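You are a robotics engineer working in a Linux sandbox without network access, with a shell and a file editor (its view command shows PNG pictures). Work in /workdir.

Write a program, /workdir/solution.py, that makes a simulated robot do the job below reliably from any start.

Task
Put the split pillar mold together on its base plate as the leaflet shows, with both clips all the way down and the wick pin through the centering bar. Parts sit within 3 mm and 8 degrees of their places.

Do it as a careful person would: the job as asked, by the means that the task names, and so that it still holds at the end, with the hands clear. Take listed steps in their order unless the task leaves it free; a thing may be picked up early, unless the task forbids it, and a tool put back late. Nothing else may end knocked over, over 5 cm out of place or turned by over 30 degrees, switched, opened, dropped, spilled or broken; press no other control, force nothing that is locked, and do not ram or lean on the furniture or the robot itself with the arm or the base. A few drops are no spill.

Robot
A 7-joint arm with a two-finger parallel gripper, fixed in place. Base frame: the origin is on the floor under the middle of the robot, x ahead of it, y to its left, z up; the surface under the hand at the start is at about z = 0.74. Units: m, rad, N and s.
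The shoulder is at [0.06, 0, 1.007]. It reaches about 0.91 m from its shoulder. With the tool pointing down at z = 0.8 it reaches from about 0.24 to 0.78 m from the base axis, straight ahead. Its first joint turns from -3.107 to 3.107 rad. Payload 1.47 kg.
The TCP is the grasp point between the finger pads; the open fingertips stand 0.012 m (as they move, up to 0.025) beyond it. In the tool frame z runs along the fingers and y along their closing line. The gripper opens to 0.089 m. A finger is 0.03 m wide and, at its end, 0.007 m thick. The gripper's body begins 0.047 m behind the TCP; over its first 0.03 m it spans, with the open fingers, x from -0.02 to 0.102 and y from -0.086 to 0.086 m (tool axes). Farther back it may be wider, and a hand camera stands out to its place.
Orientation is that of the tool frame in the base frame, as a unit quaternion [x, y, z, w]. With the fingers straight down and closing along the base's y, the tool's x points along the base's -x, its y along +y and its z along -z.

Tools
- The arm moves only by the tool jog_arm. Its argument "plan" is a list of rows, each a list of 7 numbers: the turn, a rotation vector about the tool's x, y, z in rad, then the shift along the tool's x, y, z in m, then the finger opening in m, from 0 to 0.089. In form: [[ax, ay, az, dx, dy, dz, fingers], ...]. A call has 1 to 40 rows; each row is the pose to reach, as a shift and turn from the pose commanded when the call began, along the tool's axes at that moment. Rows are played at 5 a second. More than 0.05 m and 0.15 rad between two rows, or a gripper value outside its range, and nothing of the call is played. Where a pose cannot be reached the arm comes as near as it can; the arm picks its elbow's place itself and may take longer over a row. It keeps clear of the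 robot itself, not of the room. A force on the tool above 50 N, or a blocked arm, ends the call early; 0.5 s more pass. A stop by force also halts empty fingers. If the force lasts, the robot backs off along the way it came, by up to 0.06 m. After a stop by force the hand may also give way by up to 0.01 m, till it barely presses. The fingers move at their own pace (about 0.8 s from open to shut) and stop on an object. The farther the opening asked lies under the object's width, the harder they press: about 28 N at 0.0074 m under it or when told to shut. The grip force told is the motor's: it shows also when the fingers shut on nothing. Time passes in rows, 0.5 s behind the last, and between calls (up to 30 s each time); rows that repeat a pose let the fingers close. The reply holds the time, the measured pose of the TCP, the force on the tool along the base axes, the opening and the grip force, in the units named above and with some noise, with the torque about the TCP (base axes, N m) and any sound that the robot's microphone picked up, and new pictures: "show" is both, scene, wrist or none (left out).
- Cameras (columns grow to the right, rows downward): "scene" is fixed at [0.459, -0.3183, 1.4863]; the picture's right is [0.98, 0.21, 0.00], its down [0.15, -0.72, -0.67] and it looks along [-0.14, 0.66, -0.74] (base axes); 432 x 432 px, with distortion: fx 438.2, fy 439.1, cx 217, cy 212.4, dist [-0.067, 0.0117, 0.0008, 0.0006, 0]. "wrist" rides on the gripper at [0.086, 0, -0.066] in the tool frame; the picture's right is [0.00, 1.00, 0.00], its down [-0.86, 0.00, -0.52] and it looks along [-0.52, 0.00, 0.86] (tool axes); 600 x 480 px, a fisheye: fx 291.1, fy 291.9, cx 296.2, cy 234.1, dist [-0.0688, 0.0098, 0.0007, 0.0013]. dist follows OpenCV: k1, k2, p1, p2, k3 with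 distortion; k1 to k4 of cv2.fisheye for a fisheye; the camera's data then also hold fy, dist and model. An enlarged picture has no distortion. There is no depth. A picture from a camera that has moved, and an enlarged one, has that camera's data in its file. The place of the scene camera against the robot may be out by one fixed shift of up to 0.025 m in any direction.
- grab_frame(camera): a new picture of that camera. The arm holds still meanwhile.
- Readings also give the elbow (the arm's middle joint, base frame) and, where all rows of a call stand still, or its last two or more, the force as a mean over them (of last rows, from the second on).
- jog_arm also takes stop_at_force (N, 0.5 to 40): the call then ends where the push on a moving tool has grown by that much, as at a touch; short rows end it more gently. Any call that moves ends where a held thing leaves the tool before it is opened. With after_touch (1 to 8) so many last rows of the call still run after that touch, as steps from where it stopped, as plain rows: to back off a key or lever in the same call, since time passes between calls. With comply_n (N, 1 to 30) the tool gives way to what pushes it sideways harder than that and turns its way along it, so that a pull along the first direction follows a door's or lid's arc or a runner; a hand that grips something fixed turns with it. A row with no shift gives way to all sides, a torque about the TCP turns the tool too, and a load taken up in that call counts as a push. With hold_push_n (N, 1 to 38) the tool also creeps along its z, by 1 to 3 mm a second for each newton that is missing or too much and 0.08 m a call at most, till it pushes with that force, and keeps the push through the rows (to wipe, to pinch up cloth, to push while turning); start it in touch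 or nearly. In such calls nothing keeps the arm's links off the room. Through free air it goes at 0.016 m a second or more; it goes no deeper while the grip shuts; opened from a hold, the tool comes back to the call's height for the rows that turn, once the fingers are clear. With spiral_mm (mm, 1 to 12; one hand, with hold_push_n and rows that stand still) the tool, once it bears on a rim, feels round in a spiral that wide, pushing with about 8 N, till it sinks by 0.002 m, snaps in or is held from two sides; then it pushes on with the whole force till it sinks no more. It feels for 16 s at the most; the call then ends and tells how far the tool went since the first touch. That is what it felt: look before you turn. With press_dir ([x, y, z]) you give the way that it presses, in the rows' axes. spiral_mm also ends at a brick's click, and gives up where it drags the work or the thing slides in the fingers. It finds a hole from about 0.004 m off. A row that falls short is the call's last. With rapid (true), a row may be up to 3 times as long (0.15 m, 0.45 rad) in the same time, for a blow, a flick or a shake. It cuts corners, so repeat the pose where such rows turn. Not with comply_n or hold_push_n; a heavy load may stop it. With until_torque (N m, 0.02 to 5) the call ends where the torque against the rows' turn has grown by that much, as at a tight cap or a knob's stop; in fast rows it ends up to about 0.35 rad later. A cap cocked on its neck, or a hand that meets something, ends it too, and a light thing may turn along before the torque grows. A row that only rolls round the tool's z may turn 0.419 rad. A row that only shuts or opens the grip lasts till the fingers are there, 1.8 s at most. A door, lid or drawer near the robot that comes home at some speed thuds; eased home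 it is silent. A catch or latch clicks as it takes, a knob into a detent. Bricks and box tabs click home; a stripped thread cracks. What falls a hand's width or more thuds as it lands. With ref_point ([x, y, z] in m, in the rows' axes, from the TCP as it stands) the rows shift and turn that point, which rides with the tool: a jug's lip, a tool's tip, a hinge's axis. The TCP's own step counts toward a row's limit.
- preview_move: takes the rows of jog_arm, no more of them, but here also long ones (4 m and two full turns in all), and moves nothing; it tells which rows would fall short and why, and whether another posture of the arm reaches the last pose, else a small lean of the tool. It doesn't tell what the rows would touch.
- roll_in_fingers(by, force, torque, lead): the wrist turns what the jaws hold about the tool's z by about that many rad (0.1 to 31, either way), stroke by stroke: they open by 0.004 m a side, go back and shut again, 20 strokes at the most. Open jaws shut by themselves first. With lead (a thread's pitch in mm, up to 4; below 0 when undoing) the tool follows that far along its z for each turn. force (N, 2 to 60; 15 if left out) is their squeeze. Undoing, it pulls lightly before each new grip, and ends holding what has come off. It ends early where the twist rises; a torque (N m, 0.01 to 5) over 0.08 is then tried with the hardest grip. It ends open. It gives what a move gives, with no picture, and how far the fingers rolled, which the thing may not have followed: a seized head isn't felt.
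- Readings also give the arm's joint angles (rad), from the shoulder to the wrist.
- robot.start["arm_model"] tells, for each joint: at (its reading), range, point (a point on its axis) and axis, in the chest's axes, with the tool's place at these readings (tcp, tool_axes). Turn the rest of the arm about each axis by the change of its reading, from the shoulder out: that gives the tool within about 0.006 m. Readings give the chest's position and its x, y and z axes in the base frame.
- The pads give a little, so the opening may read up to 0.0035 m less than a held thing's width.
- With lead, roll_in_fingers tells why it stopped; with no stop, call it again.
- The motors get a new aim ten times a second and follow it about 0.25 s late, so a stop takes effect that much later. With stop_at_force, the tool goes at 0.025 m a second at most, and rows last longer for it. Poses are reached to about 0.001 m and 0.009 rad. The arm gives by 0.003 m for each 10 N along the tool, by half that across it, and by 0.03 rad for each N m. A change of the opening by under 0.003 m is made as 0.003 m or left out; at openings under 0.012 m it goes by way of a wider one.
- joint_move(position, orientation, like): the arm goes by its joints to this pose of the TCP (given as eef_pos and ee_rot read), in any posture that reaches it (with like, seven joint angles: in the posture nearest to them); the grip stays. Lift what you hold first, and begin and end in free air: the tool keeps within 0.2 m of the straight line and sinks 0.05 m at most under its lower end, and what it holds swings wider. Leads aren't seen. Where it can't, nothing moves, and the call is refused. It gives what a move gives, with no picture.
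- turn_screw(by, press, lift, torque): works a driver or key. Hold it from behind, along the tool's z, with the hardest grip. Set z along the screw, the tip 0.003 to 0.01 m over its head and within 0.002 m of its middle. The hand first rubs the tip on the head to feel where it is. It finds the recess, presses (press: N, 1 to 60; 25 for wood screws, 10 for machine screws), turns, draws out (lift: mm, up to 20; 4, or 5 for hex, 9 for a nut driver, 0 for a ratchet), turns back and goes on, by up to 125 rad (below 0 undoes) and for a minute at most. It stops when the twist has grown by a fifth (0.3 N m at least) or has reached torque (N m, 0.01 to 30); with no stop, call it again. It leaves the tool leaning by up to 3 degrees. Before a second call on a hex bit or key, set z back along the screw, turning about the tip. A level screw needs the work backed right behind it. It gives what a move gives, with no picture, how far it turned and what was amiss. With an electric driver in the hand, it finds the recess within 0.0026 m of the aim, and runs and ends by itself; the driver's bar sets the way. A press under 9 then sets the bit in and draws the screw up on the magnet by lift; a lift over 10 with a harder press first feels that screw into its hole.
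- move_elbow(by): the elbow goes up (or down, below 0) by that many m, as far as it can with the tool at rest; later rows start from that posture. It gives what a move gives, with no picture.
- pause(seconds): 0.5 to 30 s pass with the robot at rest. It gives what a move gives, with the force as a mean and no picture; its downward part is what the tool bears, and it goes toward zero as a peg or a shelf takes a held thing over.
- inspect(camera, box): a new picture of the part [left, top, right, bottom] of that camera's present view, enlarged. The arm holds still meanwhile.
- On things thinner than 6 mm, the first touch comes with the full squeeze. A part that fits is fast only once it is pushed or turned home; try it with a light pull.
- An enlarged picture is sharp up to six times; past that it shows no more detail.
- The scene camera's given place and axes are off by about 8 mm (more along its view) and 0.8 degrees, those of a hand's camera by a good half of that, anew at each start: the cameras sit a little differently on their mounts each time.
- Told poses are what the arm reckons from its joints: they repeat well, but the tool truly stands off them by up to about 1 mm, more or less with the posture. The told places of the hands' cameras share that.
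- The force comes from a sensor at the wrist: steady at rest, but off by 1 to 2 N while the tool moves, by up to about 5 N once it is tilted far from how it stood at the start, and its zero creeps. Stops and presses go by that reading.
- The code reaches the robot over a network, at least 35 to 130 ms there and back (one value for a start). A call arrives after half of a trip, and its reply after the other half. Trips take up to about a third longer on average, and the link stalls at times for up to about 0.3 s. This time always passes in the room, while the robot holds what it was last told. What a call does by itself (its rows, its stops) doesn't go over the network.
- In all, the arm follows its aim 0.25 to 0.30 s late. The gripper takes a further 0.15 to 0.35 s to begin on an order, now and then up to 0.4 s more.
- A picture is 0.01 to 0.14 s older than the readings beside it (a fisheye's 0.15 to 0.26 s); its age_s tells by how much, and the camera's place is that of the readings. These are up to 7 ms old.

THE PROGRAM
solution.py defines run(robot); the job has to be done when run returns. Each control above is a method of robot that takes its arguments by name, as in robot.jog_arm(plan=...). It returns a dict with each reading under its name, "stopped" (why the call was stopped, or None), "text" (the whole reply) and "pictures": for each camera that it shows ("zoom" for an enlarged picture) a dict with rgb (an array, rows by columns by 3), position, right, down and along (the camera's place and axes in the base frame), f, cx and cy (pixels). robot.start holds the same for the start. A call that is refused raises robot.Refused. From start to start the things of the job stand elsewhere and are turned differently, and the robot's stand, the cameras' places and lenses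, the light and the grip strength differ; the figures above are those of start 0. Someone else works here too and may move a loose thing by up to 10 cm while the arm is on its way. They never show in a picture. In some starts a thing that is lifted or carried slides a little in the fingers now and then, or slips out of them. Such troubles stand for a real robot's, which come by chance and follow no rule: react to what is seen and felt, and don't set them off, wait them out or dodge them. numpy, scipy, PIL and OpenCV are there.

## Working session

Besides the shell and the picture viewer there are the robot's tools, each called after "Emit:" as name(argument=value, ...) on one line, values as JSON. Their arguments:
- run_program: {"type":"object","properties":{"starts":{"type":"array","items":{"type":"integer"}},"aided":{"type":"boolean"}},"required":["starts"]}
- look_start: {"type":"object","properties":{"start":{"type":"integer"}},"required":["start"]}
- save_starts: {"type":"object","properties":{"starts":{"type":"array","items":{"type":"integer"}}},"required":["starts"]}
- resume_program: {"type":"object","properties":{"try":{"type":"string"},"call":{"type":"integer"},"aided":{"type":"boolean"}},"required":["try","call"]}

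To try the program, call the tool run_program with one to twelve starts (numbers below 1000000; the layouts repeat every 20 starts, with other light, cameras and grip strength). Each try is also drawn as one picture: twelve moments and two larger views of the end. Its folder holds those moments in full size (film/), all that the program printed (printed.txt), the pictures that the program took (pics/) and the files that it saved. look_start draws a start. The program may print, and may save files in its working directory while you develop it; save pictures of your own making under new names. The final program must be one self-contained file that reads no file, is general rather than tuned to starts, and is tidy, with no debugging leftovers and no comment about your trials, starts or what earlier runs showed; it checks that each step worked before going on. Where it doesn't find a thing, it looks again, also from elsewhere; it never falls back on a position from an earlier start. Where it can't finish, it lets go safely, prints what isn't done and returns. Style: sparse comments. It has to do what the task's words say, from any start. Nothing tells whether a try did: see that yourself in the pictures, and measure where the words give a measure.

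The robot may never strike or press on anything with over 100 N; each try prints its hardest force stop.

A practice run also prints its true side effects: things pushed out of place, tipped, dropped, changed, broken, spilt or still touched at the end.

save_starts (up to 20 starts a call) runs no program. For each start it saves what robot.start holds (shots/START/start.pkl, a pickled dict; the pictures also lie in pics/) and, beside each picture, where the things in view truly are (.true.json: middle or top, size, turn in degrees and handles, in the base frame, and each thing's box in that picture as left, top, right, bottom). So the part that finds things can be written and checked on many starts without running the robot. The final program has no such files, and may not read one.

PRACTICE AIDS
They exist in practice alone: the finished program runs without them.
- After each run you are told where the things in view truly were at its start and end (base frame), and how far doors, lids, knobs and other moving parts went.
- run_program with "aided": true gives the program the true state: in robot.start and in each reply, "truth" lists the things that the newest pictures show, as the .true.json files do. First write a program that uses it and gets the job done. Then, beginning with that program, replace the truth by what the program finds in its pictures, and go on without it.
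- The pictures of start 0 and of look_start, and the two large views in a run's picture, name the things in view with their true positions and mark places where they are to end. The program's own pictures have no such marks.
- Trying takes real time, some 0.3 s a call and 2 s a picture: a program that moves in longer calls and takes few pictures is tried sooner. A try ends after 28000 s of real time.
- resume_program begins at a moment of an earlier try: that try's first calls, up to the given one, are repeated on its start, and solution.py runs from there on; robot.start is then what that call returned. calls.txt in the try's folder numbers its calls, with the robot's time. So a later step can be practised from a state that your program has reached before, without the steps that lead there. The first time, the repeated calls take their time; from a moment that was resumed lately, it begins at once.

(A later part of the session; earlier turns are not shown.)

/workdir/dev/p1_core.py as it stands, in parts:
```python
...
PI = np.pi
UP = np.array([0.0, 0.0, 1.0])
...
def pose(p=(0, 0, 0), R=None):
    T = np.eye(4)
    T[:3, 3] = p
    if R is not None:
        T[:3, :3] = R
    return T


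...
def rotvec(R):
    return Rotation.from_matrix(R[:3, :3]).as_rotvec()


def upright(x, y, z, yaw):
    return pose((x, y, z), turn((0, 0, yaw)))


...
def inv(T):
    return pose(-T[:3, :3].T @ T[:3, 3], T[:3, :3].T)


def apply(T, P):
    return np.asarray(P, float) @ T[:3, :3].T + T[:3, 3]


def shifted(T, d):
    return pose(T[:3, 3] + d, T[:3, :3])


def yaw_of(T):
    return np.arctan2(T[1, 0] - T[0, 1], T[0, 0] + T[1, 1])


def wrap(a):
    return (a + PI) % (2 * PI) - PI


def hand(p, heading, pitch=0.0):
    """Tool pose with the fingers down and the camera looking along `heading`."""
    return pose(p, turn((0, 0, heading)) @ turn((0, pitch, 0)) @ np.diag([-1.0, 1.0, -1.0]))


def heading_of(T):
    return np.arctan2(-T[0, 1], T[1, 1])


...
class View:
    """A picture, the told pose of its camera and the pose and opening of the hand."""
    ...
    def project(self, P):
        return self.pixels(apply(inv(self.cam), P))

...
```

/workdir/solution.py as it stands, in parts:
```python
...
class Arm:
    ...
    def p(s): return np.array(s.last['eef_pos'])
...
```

View /workdir/view/a.png

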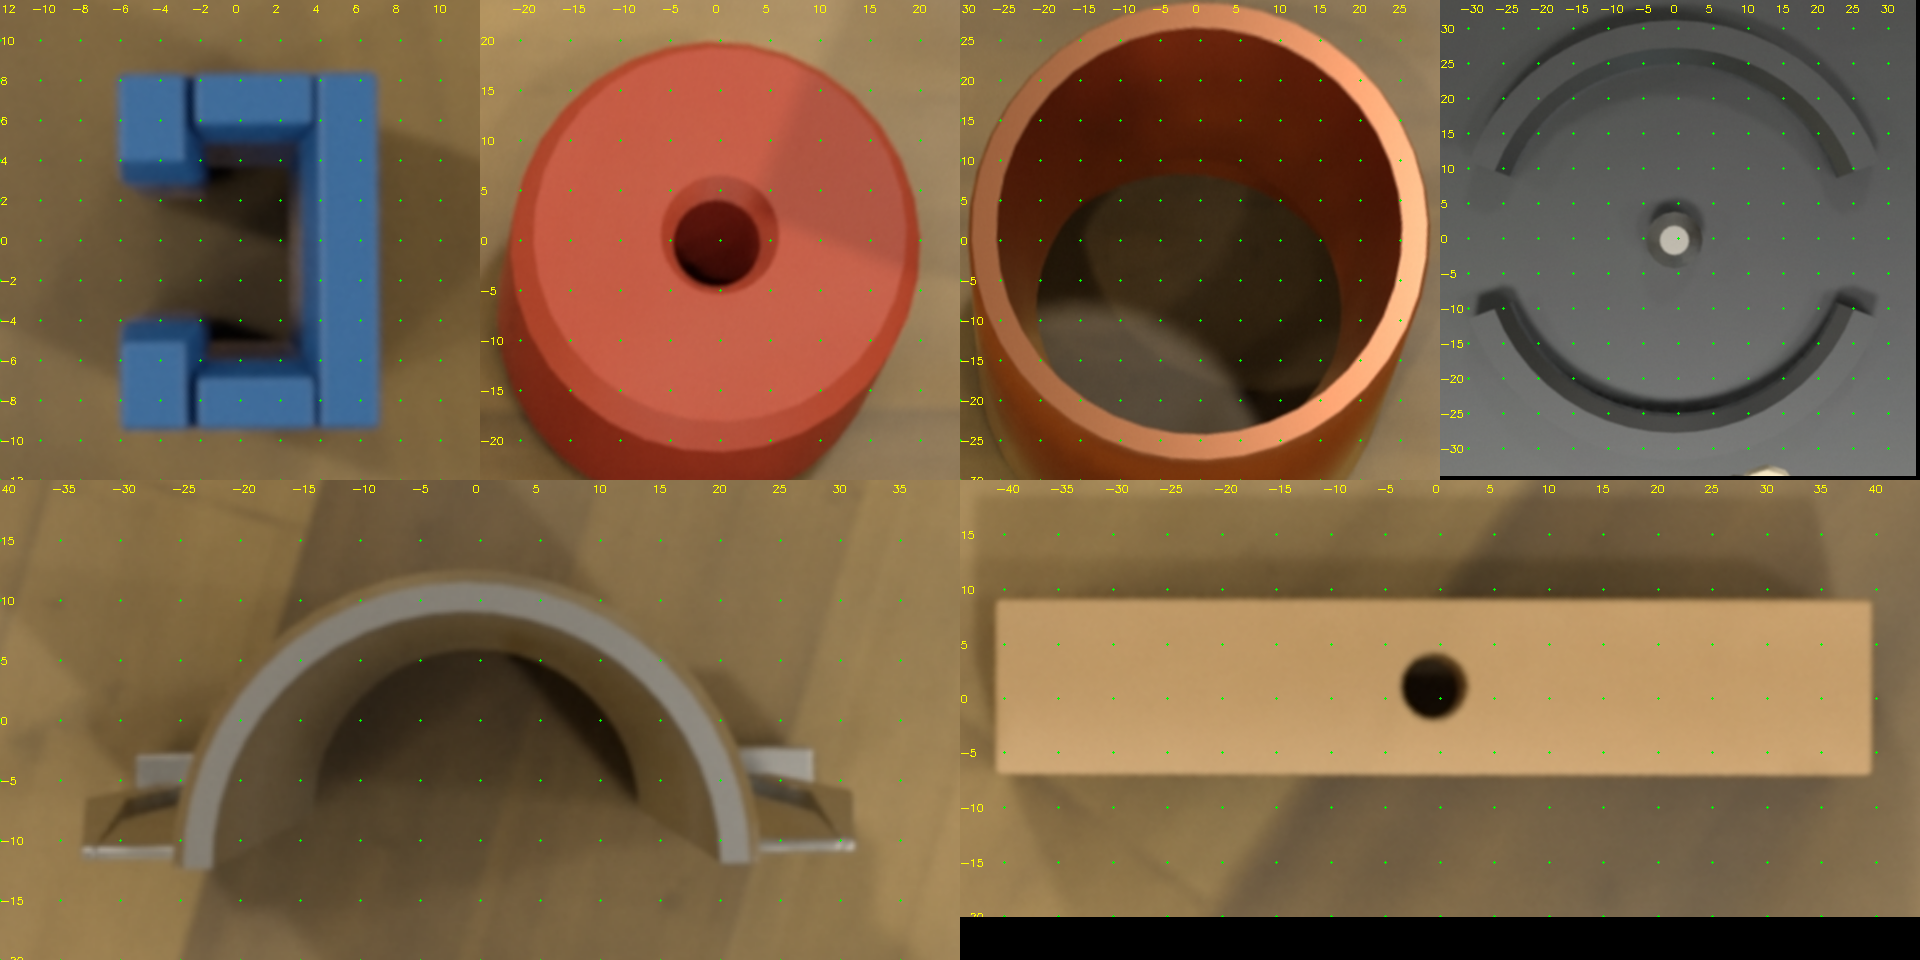

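```bash
cd /workdir/dev; cat > t_arm.py <<'EOF'
import pickle
np.set_printoptions(precision=1, suppress=True, linewidth=170)
def tip(w): return 0.012 + np.sqrt(0.055**2-(w/2-0.009)**2) - 0.04204
def azimuth(p): return np.arctan2(p[1], p[0]-0.06)
class Arm:
    def __init__(self, robot):
        self.robot = robot; self.now = robot.start; self.aim = self.tool; self.grip = 0.089; self.log = []
    @property
    def tool(self): return pose(self.now['eef_pos'], Rotation.from_quat(self.now['ee_rot']).as_matrix())
    def err(self): return np.r_[self.tool[:3,3]-self.aim[:3,3], rotvec(self.tool@inv(self.aim))]*1e3
    def move(self, T=None, grip=None, step=0.04, hold=1, **kw):
        T = self.aim if T is None else T
        if grip is not None: self.grip = grip
        D = inv(self.aim) @ T; v = np.r_[rotvec(D), D[:3,3]]
        n = int(np.clip(np.ceil(max(np.linalg.norm(v[3:])/step, np.linalg.norm(v[:3])/0.14)), 1, 40-hold))
        rows = [[*map(float, v*min(k, n)/n), self.grip] for k in range(1, n+1+hold)]
        self.now = self.robot.jog_arm(plan=rows, **kw)
        self.aim = T
        if self.now['stopped'] or 'hold_push_n' in kw:
            self.aim = shifted(T, UP*(self.tool[2,3]-T[2,3]))
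        return self.now
    def travel(self, T):
        az = azimuth(T[:3,3]); q7 = float(np.clip(wrap(az-heading_of(T)-PI), -3, 3))
        self.now = self.robot.joint_move(position=list(map(float, T[:3,3])), orientation=list(map(float, Rotation.from_matrix(T[:3,:3]).as_quat())), like=[float(az), -0.1, 0, 1.8, 0, 1.2, q7])
        self.aim = T
    def look(self, tag, P=None, half=0.05):
        r = self.robot.grab_frame(camera='wrist'); pic = r['pictures']['wrist']
        rec = dict(tag=tag, p=self.tool[:3,3], R=self.tool[:3,:3], full=pic, truth=r.get('truth'), opening=self.now['opening'])
        if P is not None:
            u, v = View(pic).project(P); h = max(half/np.linalg.norm(P-pic['position'])*291, 40)
            rec['zoom'] = self.robot.inspect(camera='wrist', box=[int(max(0,u-h)), int(max(0,v-h)), int(min(600,u+h)), int(min(480,v+h))])['pictures']['zoom']
        self.log.append(rec)
        return rec['truth']
    def say(self, s):
        n = self.now
        print('  ', s, 'z %.4f'%n['eef_pos'][2], 'F', n['ft_force'], 'o', n['opening'], self.err(), n['stopped'] or '', [l for l in n['text'].split('\n') if 'sound' in l or 'heard' in l] or '')
def at(T, z): return shifted(T, UP*(z-T[2,3]))
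def run(robot):
    a = Arm(robot)
    things = robot.start['truth']
    def truth_pose(t):
        T = upright(t['centre'][0], t['centre'][1], t['foot_top_z'][0], np.radians(t['yaw']))
        return T @ pose((0, -0.012, 0)) if t['name'] == 'mold half' else T
    def get(n): return [truth_pose(t) for t in things if t['name'] == n]
    P = get('mold base plate')[0] @ pose((0, 0, 0.012))
    def job(name, T, G, w, op, goal, hover, engage, force, push=None, side=0):
        print(name)
        for k in range(2):
            a.travel(at(T@G, 1.0)); a.move(shifted(T@G, UP*0.06), grip=0.089)
            tr = a.look(name+'_pre', T[:3,3]+UP*(G[2,3]-0.03)*0.6, 0.06)
            T2 = min([truth_pose(t) for t in tr if t['name'] == name], key=lambda X: np.linalg.norm(X[:3,3]-T[:3,3]))
            if np.linalg.norm(T2[:3,3]-T[:3,3]) < 0.003: break
            T = T2; print('  moved'); a.move(at(a.aim, 1.0))
        a.move(shifted(T@G, UP*0.03), grip=op); a.move(T@G, step=0.01); a.say('at')
        a.move(grip=0.0, hold=3); a.say('grip')
        a.look(name+'_gripped', T[:3,3]+UP*(G[2,3]-0.03)*0.6, 0.05)
        a.move(shifted(a.aim, UP*0.02), step=0.005); a.move(at(a.aim, 0.91+G[2,3]))
        H = goal @ G
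        S = goal @ pose((0, side, 0)) @ G
        a.travel(at(S, 0.91+G[2,3])); a.move(shifted(S, UP*hover)); a.say('hover')
        a.look(name+'_hover', P[:3,3]+UP*0.02, 0.09)
        a.look(name+'_held', apply(a.tool@inv(G), (0, 0, (G[2,3]-0.03)*0.5)), 0.045)
        if side: a.move(shifted(S, UP*0.02), step=0.015, stop_at_force=6); a.say('side')
        a.move(shifted(H, UP*engage), step=0.01); a.say('above')
        d = engage
        while d > -0.004:
            d -= 0.002 if d < 0.013 else 0.006
            a.move(shifted(H, UP*d), hold=2); a.say('d %.0f'%(d*1e3))
            if abs(a.now['ft_force'][2]) > force: break
        a.move(shifted(a.aim, UP*0.001), grip=op, hold=3); a.say('open')
        a.move(shifted(a.aim, UP*0.06), step=0.015, grip=op); a.move(grip=0.089, hold=3)
        for t in a.look(name+'_after', P[:3,3]+UP*0.04, 0.09):
            if np.linalg.norm(np.array(t['centre'][:2])-P[:2,3]) < 0.06: print('    ', t['name'], (apply(inv(P), t['centre'])*1e3), t['yaw'], t['tilt'])
        a.move(at(a.aim, 1.0))
        pickle.dump(a.log, open('log.pkl', 'wb'))
    def G(x, y, top, depth, w, heading): return hand((x, y, top-depth+tip(w)), heading)
    def rnd(T): return upright(*T[:3,3], yaw_of(P))
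    hd = PI
    job('mold seal', rnd(get('mold seal')[0]), G(0,0,0.016,0.008,0.041,PI/2), 0.041, 0.056, P, 0.025, 0.011, 25)
    job('wick pin', rnd(get('wick pin')[0]), G(0,0,0.132,0.035,0.004,PI/2), 0.004, 0.025, P@pose((0,0,0.008)), 0.025, 0.011, 15)
    for k, T in enumerate(get('mold half')):
        job('mold half', T, G(0,0.012,0.1,0.011,0.049,-PI/2), 0.049, 0.062, P@upright(0,0,0,k*PI), 0.11 if k else 0.03, 0.02, 12, side=0.003)
    for k, T in enumerate(get('mold clip')):
        job('mold clip', T, G(0.009,0,0.058,0.018,0.018,PI), 0.018, 0.03, P@upright(0,0,0,k*PI)@pose((0.0336,0,0.018)), 0.09, 0.073, 30)
    job('pouring collar', rnd(get('pouring collar')[0]), G(0,0,0.028,0.012,0.057,PI/2), 0.057, 0.072, P@pose((0,0,0.09)), 0.03, 0.014, 15)
    job('centering bar', get('centering bar')[0], G(0,0,0.017,0.008,0.016,PI), 0.016, 0.03, P@pose((0,0,0.110)), 0.04, 0.028, 10)
EOF
cat p1_core.py t_arm.py > ../solution.py
```

```text
(no output)
```

Emit:
run_program(starts=[12], aided=true)

```text
start 12: the program ran to its end; ended at 302 s after 277 calls; force stops 0; side effects: none; picture: runs/007_start12/film.png
truly, at the start (base frame, m): mold base plate middle [0.412, -0.076, 0.75], turned -21.0 degrees; mold seal middle [0.398, 0.127, 0.748], turned -65.0 degrees; wick pin middle [0.6, -0.229, 0.82], turned -86.0 degrees; mold half middle [0.553, 0.158, 0.79], turned -73.0 degrees; mold half middle [0.527, -0.214, 0.79], turned 85.0 degrees; mold clip middle [0.525, -0.117, 0.769], turned -67.0 degrees; mold clip middle [0.475, 0.137, 0.769], turned 80.0 degrees; pouring collar middle [0.579, 0.335, 0.754], turned 173.0 degrees; centering bar middle [0.599, -0.023, 0.748], turned -53.0 degrees; wick pin holder middle [0.6, -0.229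, 0.751], turned -86.0 degrees
truly, at the end (base frame, m): mold base plate middle [0.412, -0.076, 0.75], turned -21.0 degrees; wick pin middle [0.412, -0.077, 0.827], turned -87.0 degrees; mold half middle [0.416, -0.065, 0.803], turned -21.0 degrees; mold half middle [0.408, -0.088, 0.803], turned 159.0 degrees; mold clip middle [0.444, -0.089, 0.8], turned -21.0 degrees; mold clip middle [0.381, -0.064, 0.8], turned 159.0 degrees; pouring collar middle [0.412, -0.076, 0.856], turned 173.0 degrees; centering bar middle [0.412, -0.076, 0.871], turned -21.0 degrees; wick pin holder middle [0.6, -0.229, 0.751], turned -86.0 degrees
8875 F [0.8, 0.0, -1.3] o 0.0571 [ 0.   0.5  0.1 -0.5 -2.8  1.1]  
   d 6 z 0.8850 F [0.4, 0.3, -1.4] o 0.0571 [ 0.   0.3 -0.4 -0.5 -2.8  1.1]  
   d 4 z 0.8837 F [0.5, 0.3, -1.0] o 0.0571 [-0.1  0.3  0.3 -0.5 -2.8  1.1]  
   d 2 z 0.8809 F [0.1, 0.4, -1.5] o 0.0571 [ 0.1  0.1 -0.5  0.   0.   1.1]  
   d 0 z 0.8798 F [0.4, 0.1, -0.8] o 0.0571 [ 0.2  0.1  0.4 -0.5 -2.8  1.1]  
   d -2 z 0.8797 F [-1.0, 0.6, 3.6] o 0.0571 [ 0.4  0.   2.3 -1.1  1.6  1.1]  
   d -4 z 0.8798 F [-2.9, 1.0, 8.0] o 0.0571 [0.6 0.2 4.4 0.  0.  1.1]  
   open z 0.8761 F [0.2, 0.2, -0.3] o 0.0724 [ 0.4 -0.1 -0.3  0.   0.   1.1]  
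     mold base plate [ 0. -0. -2.] -21.0 0
     mold seal [ 0. -0.  9.] -66.0 0
     wick pin [ 0.4 -0.9 75. ] -87.0 0
     mold half [ 0.7 12.1 51. ] -21.0 0
     mold half [  0.6 -12.6  51. ] 159.0 0
     mold clip [35.1  0.6 48. ] -21.0 0
     mold clip [-32.3   0.5  48. ] 159.0 0
     pouring collar [  0.9   0.4 104. ] 173.0 0
centering bar
   at z 0.7735 F [0.2, 0.0, -0.5] o 0.0303 [ 0.1 -0.4 -0.5  1.8 -0.9  0.4]  
   grip z 0.7735 F [0.2, 0.1, -0.3] o 0.016 [ 0.1 -0.3 -0.5  1.8 -0.9  0.4]  
   hover z 0.9362 F [0.4, 0.0, -0.7] o 0.016 [ 0.1 -0.4  0.2  2.  -0.4  0.4]  
   above z 0.9239 F [0.3, 0.2, -1.0] o 0.016 [ 0.2 -0.2 -0.1  2.  -0.4  2.3]  
   d 22 z 0.9180 F [0.3, 0.2, -0.7] o 0.016 [-0.3 -0.1  0.   2.  -0.4  2.3]  
   d 16 z 0.9120 F [0.2, 0.1, -0.5] o 0.016 [ 0.   0.   0.   2.  -0.4  2.3]  
   d 10 z 0.9059 F [0.3, -0.1, -0.8] o 0.016 [ 0.3 -0.3 -0.1  2.  -0.4  2.3]  
   d 8 z 0.9039 F [0.4, 0.1, -0.6] o 0.016 [ 0.3 -0.1 -0.1  2.  -0.4  2.3]  
   d 6 z 0.9018 F [0.2, 0.1, -0.7] o 0.016 [ 0.1 -0.1 -0.2  2.  -0.4  2.3]  
   d 4 z 0.8999 F [0.4, 0.2, -0.7] o 0.016 [ 0.3 -0.2 -0.1  2.  -0.4  2.3]  
   d 2 z 0.8978 F [0.4, -0.1, -0.7] o 0.016 [ 0.4 -0.1 -0.2  2.  -0.4  2.3]  
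   d 0 z 0.8969 F [0.4, 0.2, 2.2] o 0.016 [ 0.9 -0.1  0.9  2.  -0.4  2.3]  
   d -2 z 0.8969 F [1.0, 0.0, 5.3] o 0.016 [ 0.8 -0.1  2.9  1.6 -2.3  2.3]  
   d -4 z 0.8969 F [-2.4, -0.4, 10.2] o 0.016 [ 0.9  0.1  4.9  2.  -0.4  0.4]  
   open z 0.8933 F [-0.4, 0.3, 1.0] o 0.0292 [-0.6  0.1  0.3  2.  -0.4  0.4]  
     mold base plate [ 0. -0. -2.] -21.0 0
     mold seal [ 0. -0.  9.] -66.0 0
     wick pin [ 0.4 -0.9 75. ] -87.0 0
     mold half [-0.2 11.7 51. ] -21.0 0
     mold half [  0.6 -12.6  51. ] 159.0 0
     mold clip [34.5 -0.7 48. ] -21.0 0
     mold clip [-33.2   0.1  48. ] 159.0 0
     pouring collar [  0.  -0. 104.] 173.0 0
     centering bar [  0.  -0. 119.] -21.0 0
```

```bash
cd /workdir; grep -v "^     " runs/007_start12/printed.txt | awk '/^[a-z]/{print; next} /d [0-9-]+ z/{ if ($2<13 || $2>50) print; next} {print}' | cut -c1-110 | sed 's/  */ /g' | head -118 | grep -v " at z\| hover\| above"
```

```text
mold seal
 grip z 0.7721 F [0.1, -0.3, 0.0] o 0.0394 [-0.2 -0.1 0.4 -1.6 -1.1 3.9] 
 d 9 z 0.7925 F [0.0, 0.1, -0.2] o 0.0394 [ 0.1 0.3 -0.2 -0.5 -2.8 3.9] 
 d 7 z 0.7905 F [-0.3, 0.0, -0.2] o 0.0394 [ 0. 0.2 -0.2 -0.5 -2.8 3.9] 
 d 5 z 0.7885 F [0.1, 0.3, -0.3] o 0.0394 [-0.1 0.3 -0.2 -0.5 -2.8 3.9] 
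 d 3 z 0.7881 F [-1.3, 0.6, 3.9] o 0.0394 [ 0.2 0.2 1.4 -0.5 -2.8 3.9] 
 d 1 z 0.7881 F [-3.3, 1.1, 7.8] o 0.0394 [ 0.2 0.2 3.4 -1.1 1.6 3.9] 
 d -1 z 0.7878 F [-5.6, 1.6, 12.7] o 0.0394 [ 0.3 0. 5.1 -1.1 1.6 1.1] 
 d -3 z 0.7874 F [-7.6, 2.2, 17.9] o 0.0394 [ 0.2 0. 6.7 -0.6 4.4 3.9] 
 d -5 z 0.7859 F [-7.4, 2.2, 19.1] o 0.0394 [ 0.5 0.3 7.2 -1.1 1.6 3.9] 
 open z 0.7803 F [-0.3, 0.4, 1.3] o 0.0558 [ 0.4 0.1 0.6 -0.6 4.4 3.9] 
wick pin
 grip z 0.8756 F [0.0, 0.2, -0.3] o 0.0041 [ 0.3 0.1 0.1 -1.1 1.6 -1.7] 
 d 9 z 0.8904 F [0.1, 0.3, -0.4] o 0.0041 [ 0.1 0.4 -0.1 0.5 2.8 1.1] 
 d 7 z 0.8884 F [0.1, 0.3, -0.3] o 0.0041 [ 0.2 0.1 -0.1 0.5 2.8 1.1] 
 d 5 z 0.8863 F [0.0, 0.1, -0.5] o 0.0041 [ 0.3 0.2 -0.2 0. 0. 1.1] 
 d 3 z 0.8839 F [0.1, 0.4, -0.4] o 0.0041 [ 0.3 0.3 -0.6 0.5 2.8 1.1] 
 d 1 z 0.8836 F [0.0, 0.3, 1.3] o 0.0041 [ 0.5 0.2 1.1 -2.8 0.5 1.1] 
 d -1 z 0.8836 F [-0.8, 0.4, 5.9] o 0.0041 [ 1. -0.2 3.1 -1.1 1.6 3.9] 
 d -3 z 0.8832 F [-0.5, 0.6, 8.8] o 0.0041 [ 0.9 -0.3 4.7 -1.6 -1.1 3.9] 
 d -5 z 0.8819 F [-1.9, 1.0, 10.9] o 0.0041 [ 0.9 -0.3 5.4 -1.6 -1.1 3.9] 
 open z 0.8779 F [0.1, 0.1, -0.3] o 0.0248 [-0.2 0.1 0.4 -1.6 -1.1 3.9] 
mold half
 grip z 0.8519 F [-0.1, 0.4, -0.2] o 0.049 [-0.1 -0.2 0.2 1.7 2.3 0.4] 
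 side z 0.8840 F [0.2, 0.5, -1.3] o 0.049 [-0.2 -0.1 0.3 -0.5 -2.8 -1.7] 
 d 8 z 0.8720 F [0.0, 0.1, -1.4] o 0.049 [ 0.1 0.5 0.3 0. 0. -1.7] 
 d 6 z 0.8698 F [-0.2, 0.0, -1.5] o 0.049 [ 0.4 0.2 0.1 -0.5 -2.8 -1.7] 
 d 4 z 0.8680 F [0.3, 0.2, -1.4] o 0.049 [-0.4 -0.3 0.3 -0.5 -2.8 -1.7] 
 d 2 z 0.8658 F [0.2, 0.3, -1.3] o 0.049 [-0.3 -0. 0.1 0. 0. -1.7] 
 d 0 z 0.8651 F [0.1, 0.2, 2.0] o 0.049 [ 0.2 -0.2 1.4 -1.1 1.6 -1.7] 
 d -2 z 0.8651 F [-2.4, 0.9, 7.2] o 0.049 [ 0.3 -0.1 3.4 -1.1 1.6 -3.3] 
 d -4 z 0.8650 F [-4.4, 0.9, 11.3] o 0.049 [ 0.5 -0.1 5.3 -2.8 0.5 -3.3] 
 open z 0.8610 F [0.0, 0.0, -0.3] o 0.0619 [-0. 0.1 0.3 -2.8 0.5 -3.3] 
mold half
 grip z 0.8518 F [-0.1, 0.2, -0.1] o 0.049 [0.3 0.1 0.1 0.2 4. 1.2] 
 side z 0.8838 F [-0.2, 0.3, -1.4] o 0.049 [ 0.1 0.2 0.1 -1.6 -1.1 -1.7] 
 d 8 z 0.8727 F [-0.6, -0.4, 1.9] o 0.049 [ 0.2 0. 1. 0.6 -4.4 -1.7] 
 d 6 z 0.8724 F [-1.5, -0.2, 4.0] o 0.049 [ 0.1 -0.2 2.7 0.6 -4.4 -0.5] 
 d 4 z 0.8717 F [-3.4, 0.6, 8.4] o 0.049 [ 0.2 -0.4 4. 2.3 -3.3 -0.5] 
 d 2 z 0.8691 F [-2.7, 1.3, 6.5] o 0.049 [ 0. -0.3 3.4 2.3 -3.3 -0.5] 
 d 0 z 0.8673 F [-2.5, 1.0, 6.4] o 0.049 [ 0.3 -0.1 3.6 1.8 -6.1 -0.5] 
 d -2 z 0.8652 F [-2.6, 0.8, 7.0] o 0.049 [ 0.5 -0.1 3.5 2.3 -3.3 1.1] 
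 d -4 z 0.8650 F [-4.2, 1.3, 11.7] o 0.049 [ 0.6 -0.1 5.3 2.3 -3.3 1.1] 
 open z 0.8604 F [0.0, 0.4, -0.3] o 0.0626 [-0.4 0.3 -0.3 2.3 -3.3 1.1] 
mold clip
 grip z 0.8052 F [0.3, 0.3, -0.1] o 0.0177 [ 0.2 0.2 0.2 -4.4 0.5 -2.8] 
 d 67 z 0.9024 F [0.0, 0.5, -0.5] o 0.0177 [ 0.2 0.2 0.4 -2.3 -1.6 0.4] 
 d 61 z 0.8963 F [0.1, -0.1, -0.4] o 0.0177 [ 0. -0. 0.3 -2.3 -1.6 0.4] 
 d 55 z 0.8894 F [-0.1, 0.4, -0.4] o 0.0177 [ 0.1 0.1 -0.6 -2.3 -1.6 0.4] 
 d 7 z 0.8422 F [-0.2, 0.5, -0.1] o 0.0177 [-0.1 0.1 0.2 -2.3 -1.6 0.4] 
 d 5 z 0.8400 F [-0.3, 0.3, 0.1] o 0.0177 [-0.1 -0.1 0. -2.3 -1.6 0.4] 
 d 3 z 0.8379 F [-0.3, 0.4, 0.1] o 0.0177 [-0.1 0.2 -0.1 -2.3 -1.6 0.4] 
 d 1 z 0.8359 F [-0.3, 0.4, 0.1] o 0.0177 [-0.1 -0.1 -0.1 -2.3 -1.6 0.4] 
 d -1 z 0.8359 F [-1.7, 0.7, 4.2] o 0.0177 [ 0.2 -0.1 1.9 -2. 0.4 0.4] 
 d -3 z 0.8359 F [-3.0, 1.0, 8.4] o 0.0177 [ 0.8 -0.1 3.9 -3.9 0.7 0.4] 
 d -5 z 0.8359 F [-3.2, 1.1, 11.8] o 0.0177 [ 0.9 -0.1 5.9 -3.9 0.7 0.4] 
 open z 0.8310 F [-0.1, 0.4, -0.1] o 0.0299 [-0.4 0.3 0. -3.9 0.7 0.4] 
mold clip
 grip z 0.8053 F [0.1, 0.6, -0.2] o 0.0177 [-0.7 0.2 0.3 -2.8 0.2 0.4] 
 d 67 z 0.9016 F [0.2, 0.3, -0.3] o 0.0177 [ 0.1 -0.3 -0.4 0. 0. 0.4] 
 d 61 z 0.8956 F [-0.2, 0.4, -0.5] o 0.0177 [-0.1 -0.1 -0.4 0. 0. 0.4] 
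 d 55 z 0.8901 F [-0.2, 0.4, -0.4] o 0.0177 [ 0.1 -0.4 0.1 0. 0. 0.4] 
 d 7 z 0.8423 F [0.2, 0.3, -0.1] o 0.0177 [ 0.2 -0.4 0.3 0. 0. 0.4] 
 d 5 z 0.8402 F [0.0, 0.4, -0.1] o 0.0177 [ 0.2 -0.1 0.2 0. 0. 0.4] 
 d 3 z 0.8382 F [0.1, 0.3, -0.2] o 0.0177 [-0.1 -0.2 0.2 0. 0. 0.4] 
 d 1 z 0.8367 F [0.5, 0.4, 0.4] o 0.0177 [ 0.4 -0.2 0.7 0. 0. 0.4] 
 d -1 z 0.8367 F [-1.4, 0.8, 5.1] o 0.0177 [ 0.6 -0.2 2.7 0. 0. 0.4] 
 d -3 z 0.8367 F [-3.8, 1.2, 10.4] o 0.0177 [ 0.9 -0.1 4.7 -2.3 -1.6 0.4] 
 d -5 z 0.8367 F [-5.0, 2.6, 15.1] o 0.0177 [ 0.9 -0.2 6.7 -0.4 -2. 0.4] 
 open z 0.8309 F [0.3, 0.4, -0.4] o 0.0299 [-0.6 -0.1 -0.1 -0.4 -2. 0.4] 
pouring collar
 grip z 0.7776 F [0.4, 0.2, 0.0] o 0.0571 [ 0.5 -0.2 0.2 -2.8 0.5 -1.7] 
 d 8 z 0.8875 F [0.8, 0.0, -1.3] o 0.0571 [ 0. 0.5 0.1 -0.5 -2.8 1.1] 
 d 6 z 0.8850 F [0.4, 0.3, -1.4] o 0.0571 [ 0. 0.3 -0.4 -0.5 -2.8 1.1] 
 d 4 z 0.8837 F [0.5, 0.3, -1.0] o 0.0571 [-0.1 0.3 0.3 -0.5 -2.8 1.1] 
 d 2 z 0.8809 F [0.1, 0.4, -1.5] o 0.0571 [ 0.1 0.1 -0.5 0. 0. 1.1] 
 d 0 z 0.8798 F [0.4, 0.1, -0.8] o 0.0571 [ 0.2 0.1 0.4 -0.5 -2.8 1.1] 
 d -2 z 0.8797 F [-1.0, 0.6, 3.6] o 0.0571 [ 0.4 0. 2.3 -1.1 1.6 1.1] 
 d -4 z 0.8798 F [-2.9, 1.0, 8.0] o 0.0571 [0.6 0.2 4.4 0. 0. 1.1] 
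 open z 0.8761 F [0.2, 0.2, -0.3] o 0.0724 [ 0.4 -0.1 -0.3 0. 0. 1.1] 
centering bar
 grip z 0.7735 F [0.2, 0.1, -0.3] o 0.016 [ 0.1 -0.3 -0.5 1.8 -0.9 0.4] 
 d 10 z 0.9059 F [0.3, -0.1, -0.8] o 0.016 [ 0.3 -0.3 -0.1 2. -0.4 2.3] 
 d 8 z 0.9039 F [0.4, 0.1, -0.6] o 0.016 [ 0.3 -0.1 -0.1 2. -0.4 2.3] 
 d 6 z 0.9018 F [0.2, 0.1, -0.7] o 0.016 [ 0.1 -0.1 -0.2 2. -0.4 2.3] 
 d 4 z 0.8999 F [0.4, 0.2, -0.7] o 0.016 [ 0.3 -0.2 -0.1 2. -0.4 2.3] 
 d 2 z 0.8978 F [0.4, -0.1, -0.7] o 0.016 [ 0.4 -0.1 -0.2 2. -0.4 2.3] 
 d 0 z 0.8969 F [0.4, 0.2, 2.2] o 0.016 [ 0.9 -0.1 0.9 2. -0.4 2.3] 
 d -2 z 0.8969 F [1.0, 0.0, 5.3] o 0.016 [ 0.8 -0.1 2.9 1.6 -2.3 2.3] 
 d -4 z 0.8969 F [-2.4, -0.4, 10.2] o 0.016 [ 0.9 0.1 4.9 2. -0.4 0.4] 
 open z 0.8933 F [-0.4, 0.3, 1.0] o 0.0292 [-0.6 0.1 0.3 2. -0.4 0.4] 
```

View /workdir/runs/007_start12/film.png

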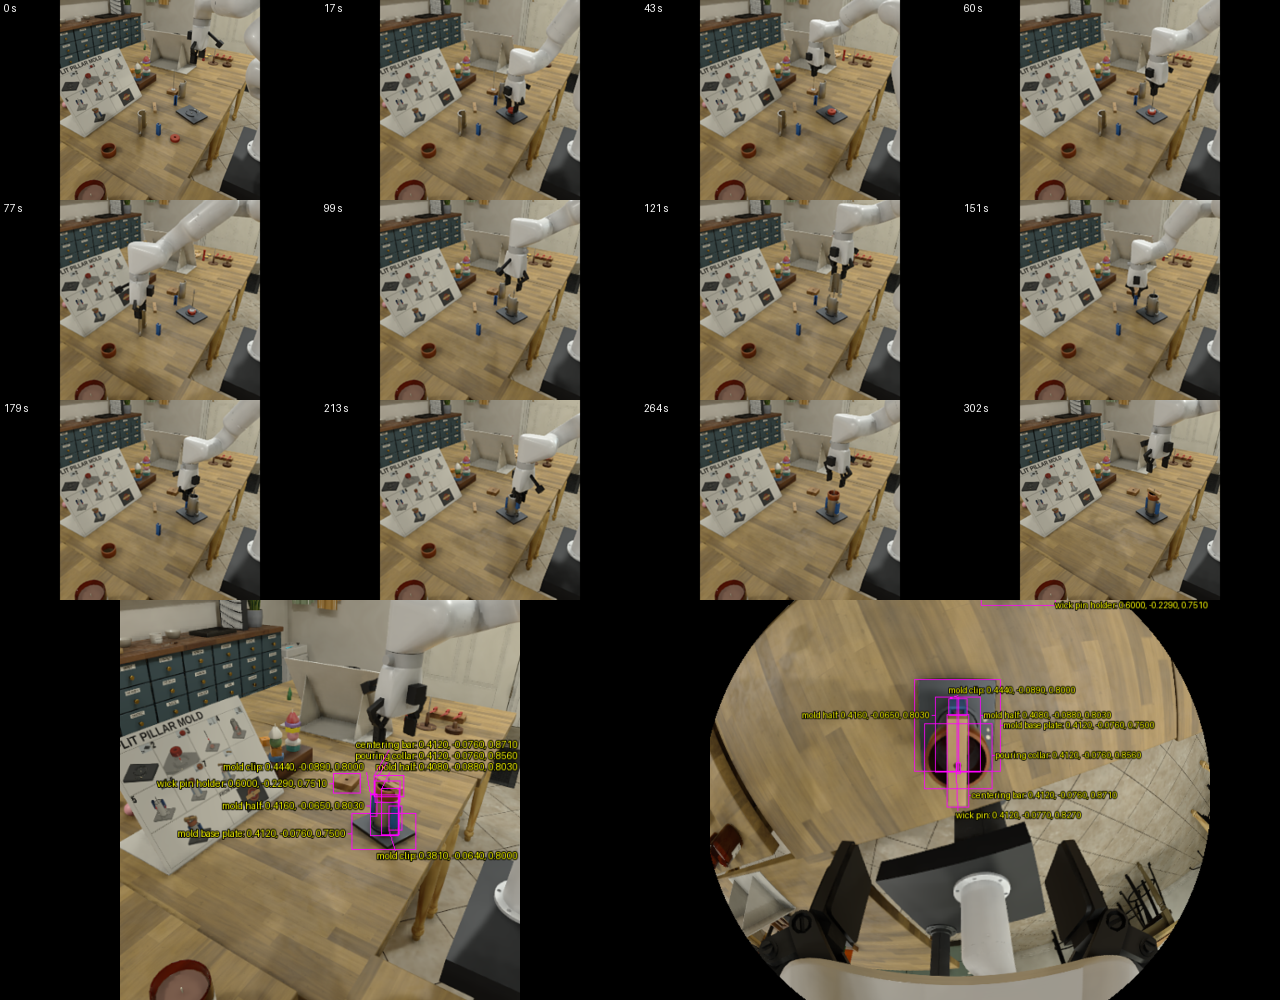

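```bash
cd /workdir/dev; python3 - <<'EOF'
s=open('t_arm.py').read()
s=s[:s.index('def run(robot):')]
s=s.replace("[l for l in n['text'].split('\\n') if 'sound' in l or 'heard' in l] or '')", "{k: v for k, v in n.items() if k not in self.robot.start and k not in ('pictures',) and 'allow' not in k} or '')")
s+='''
def run(robot):
    a = Arm(robot)
    things = list(robot.start['truth'])
    def truth_pose(t):
        T = upright(t['centre'][0], t['centre'][1], t['foot_top_z'][0], np.radians(t['yaw']))
        return T @ pose((0, -0.012, 0)) if t['name'] == 'mold half' else T
    def get(n): return [truth_pose(t) for t in things if t['name'] == n]
    P = get('mold base plate')[0] @ pose((0, 0, 0.013))
    az0 = np.mean([azimuth(t['centre']) for t in things if t['name'].startswith('mold')])
    for da in (-0.7, -0.35, 0, 0.35, 0.7):
        az = az0+da
        a.travel(hand((0.06+0.42*np.cos(az), 0.42*np.sin(az), 1.06), az+PI)); a.move()
        a.look('survey', np.array([0.06+0.5*np.cos(az), 0.5*np.sin(az), 0.74]), 0.24)
    for k, q in enumerate((-2.2, -0.7, 0.7, 2.2)):
        a.travel(hand(P[:3,3]*[1,1,0]+UP*(0.95 if k%2 else 0.92), azimuth(P[:3,3])+PI+q)); a.move()
        a.look('calib', P[:3,3], 0.09)
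    def job(name, T, G, w, op, goal, hover, engage, force, side=0):
        nonlocal P
        print(name, a.now['clock'])
        for k in range(3):
            a.travel(at(T@G, 1.0)); a.move(shifted(T@G, UP*0.06), grip=0.089, hold=2)
            tr = a.look(name+'_pre', T[:3,3]+UP*(G[2,3]-0.03)*0.6, 0.06)
            c = [truth_pose(t) for t in tr if t['name'] == name and np.linalg.norm(np.array(t['centre'][:2])-P[:2,3]) > 0.05]
            if not c: print('  not in view'); break
            T2 = min(c, key=lambda X: np.linalg.norm(X[:3,3]-T[:3,3]))
            if np.linalg.norm(T2[:3,3]-T[:3,3]) < 0.003: break
            print('  MOVED', (T2-T)[:3,3]*1e3, np.degrees(yaw_of(T2)-yaw_of(T))); a.move(at(a.aim, 1.0))
            T = T2 if 'half' in name or 'clip' in name or 'bar' in name else pose(T2[:3,3], T[:3,:3])
        a.move(shifted(T@G, UP*0.03), grip=op); a.move(T@G, step=0.01)
        a.move(grip=0.0, hold=3); o = a.now['opening']
        def inhand(tag, tr):
            c = [t for t in tr if t['name'] == name]
            t = min(c, key=lambda t: np.linalg.norm(np.array(t['centre'])-a.tool[:3,3])) if c else None
            X = a.tool@inv(G)
            print('  ', tag, a.now['opening'], t and (apply(inv(X), t['centre'])*1e3, round(float(np.degrees(wrap(np.radians(t['yaw'])-yaw_of(X))))), t['tilt']))
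        mid = lambda: apply(a.tool@inv(G), (0, 0, (G[2,3]-0.03)*0.5))
        inhand('grip', a.look(name+'_gripped', mid(), 0.05))
        a.move(shifted(a.aim, UP*0.02), step=0.005); a.move(at(a.aim, 0.91+G[2,3]))
        o2 = a.now['opening']
        H = goal @ G
        S = goal @ pose((0, side, 0)) @ G
        a.travel(at(S, 0.91+G[2,3])); o3 = a.now['opening']; a.move(shifted(S, UP*hover), hold=2)
        tr = a.look(name+'_hover', P[:3,3]+UP*0.02, 0.09); inhand(f'hover {o2} {o3}', tr)
        for t in tr:
            if 'plate' in t['name'] and np.linalg.norm(np.array(t['centre'][:2])-P[:2,3]) > 0.002: print('  PLATE MOVED', t); return False
        a.look(name+'_held', mid(), 0.045)
        if a.now['opening'] < o-0.002: print('  LOST', [t for t in a.robot.grab_frame(camera='scene')['truth'] if t['name'] == name]); a.move(at(a.aim, 1.05)); return False
        if side: a.move(shifted(S, UP*0.02), step=0.015, stop_at_force=6)
        a.move(shifted(H, UP*engage), step=0.01)
        a.move(shifted(H, UP*-0.012), step=0.004, stop_at_force=force); a.say('down %.1f' % ((a.tool[2,3]-H[2,3])*1e3))
        a.move(hold=1); a.say('rest %.1f' % ((a.tool[2,3]-H[2,3])*1e3))
        a.move(grip=op, hold=3)
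        a.move(shifted(a.aim, UP*0.06), step=0.015, grip=op); a.move(grip=0.089, hold=3)
        for t in a.look(name+'_after', P[:3,3]+UP*0.04, 0.09):
            if t['name'] == name and np.linalg.norm(np.array(t['centre'][:2])-P[:2,3]) < 0.06: print('    ', (apply(inv(P), t['centre'])*1e3), t['yaw'], t['tilt'])
        a.move(at(a.aim, 1.0))
        return True
    def G(x, y, top, depth, w, heading): return hand((x, y, top-depth+tip(w)), heading)
    def rnd(T): return upright(*T[:3,3], azimuth(T[:3,3]))
    Pr = upright(*P[:3,3], azimuth(P[:3,3]))
    jobs = [('mold seal', rnd(get('mold seal')[0]), G(0,0,0.016,0.008,0.041,PI/2), 0.041, 0.056, Pr, 0.025, 0.011, 25),
      ('wick pin', rnd(get('wick pin')[0]), G(0,0,0.132,0.035,0.004,PI/2), 0.004, 0.025, Pr@pose((0,0,0.008)), 0.025, 0.011, 8)]
    for k, T in enumerate(get('mold half')):
        jobs.append(('mold half', T, G(0,0.0155 if k else 0.012,0.1,0.011,0.049,-PI/2), 0.049, 0.062, P@upright(0,0,0,k*PI), 0.11 if k else 0.03, 0.02, 12, 0.003))
    for k, T in enumerate(get('mold clip')):
        jobs.append(('mold clip', T, G(0.009,0,0.058,0.018,0.018,PI), 0.018, 0.03, P@upright(0,0,0,k*PI)@pose((0.0336,0,0.018)), 0.09, 0.073, 20))
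    jobs.append(('pouring collar', rnd(get('pouring collar')[0]), G(0,0,0.028,0.012,0.057,PI/2), 0.057, 0.072, Pr@pose((0,0,0.089)), 0.03, 0.014, 12))
    jobs.append(('centering bar', get('centering bar')[0], G(0,0,0.017,0.008,0.016,PI), 0.016, 0.03, P@pose((0,0,0.1104)), 0.04, 0.028, 8))
    try:
        for j in jobs:
            if not job(*j): break
    except robot.Refused as e: print('REFUSED', e)
    pickle.dump(a.log, open('log.pkl', 'wb'))
'''
open('t_arm2.py','w').write(s)
EOF
cat p1_core.py t_arm2.py > ../solution.py; df -h /workdir | tail -1; du -sh ../runs
```

```text
/dev/vda        252G  1.7G   80G   3% /
305M	../runs
```

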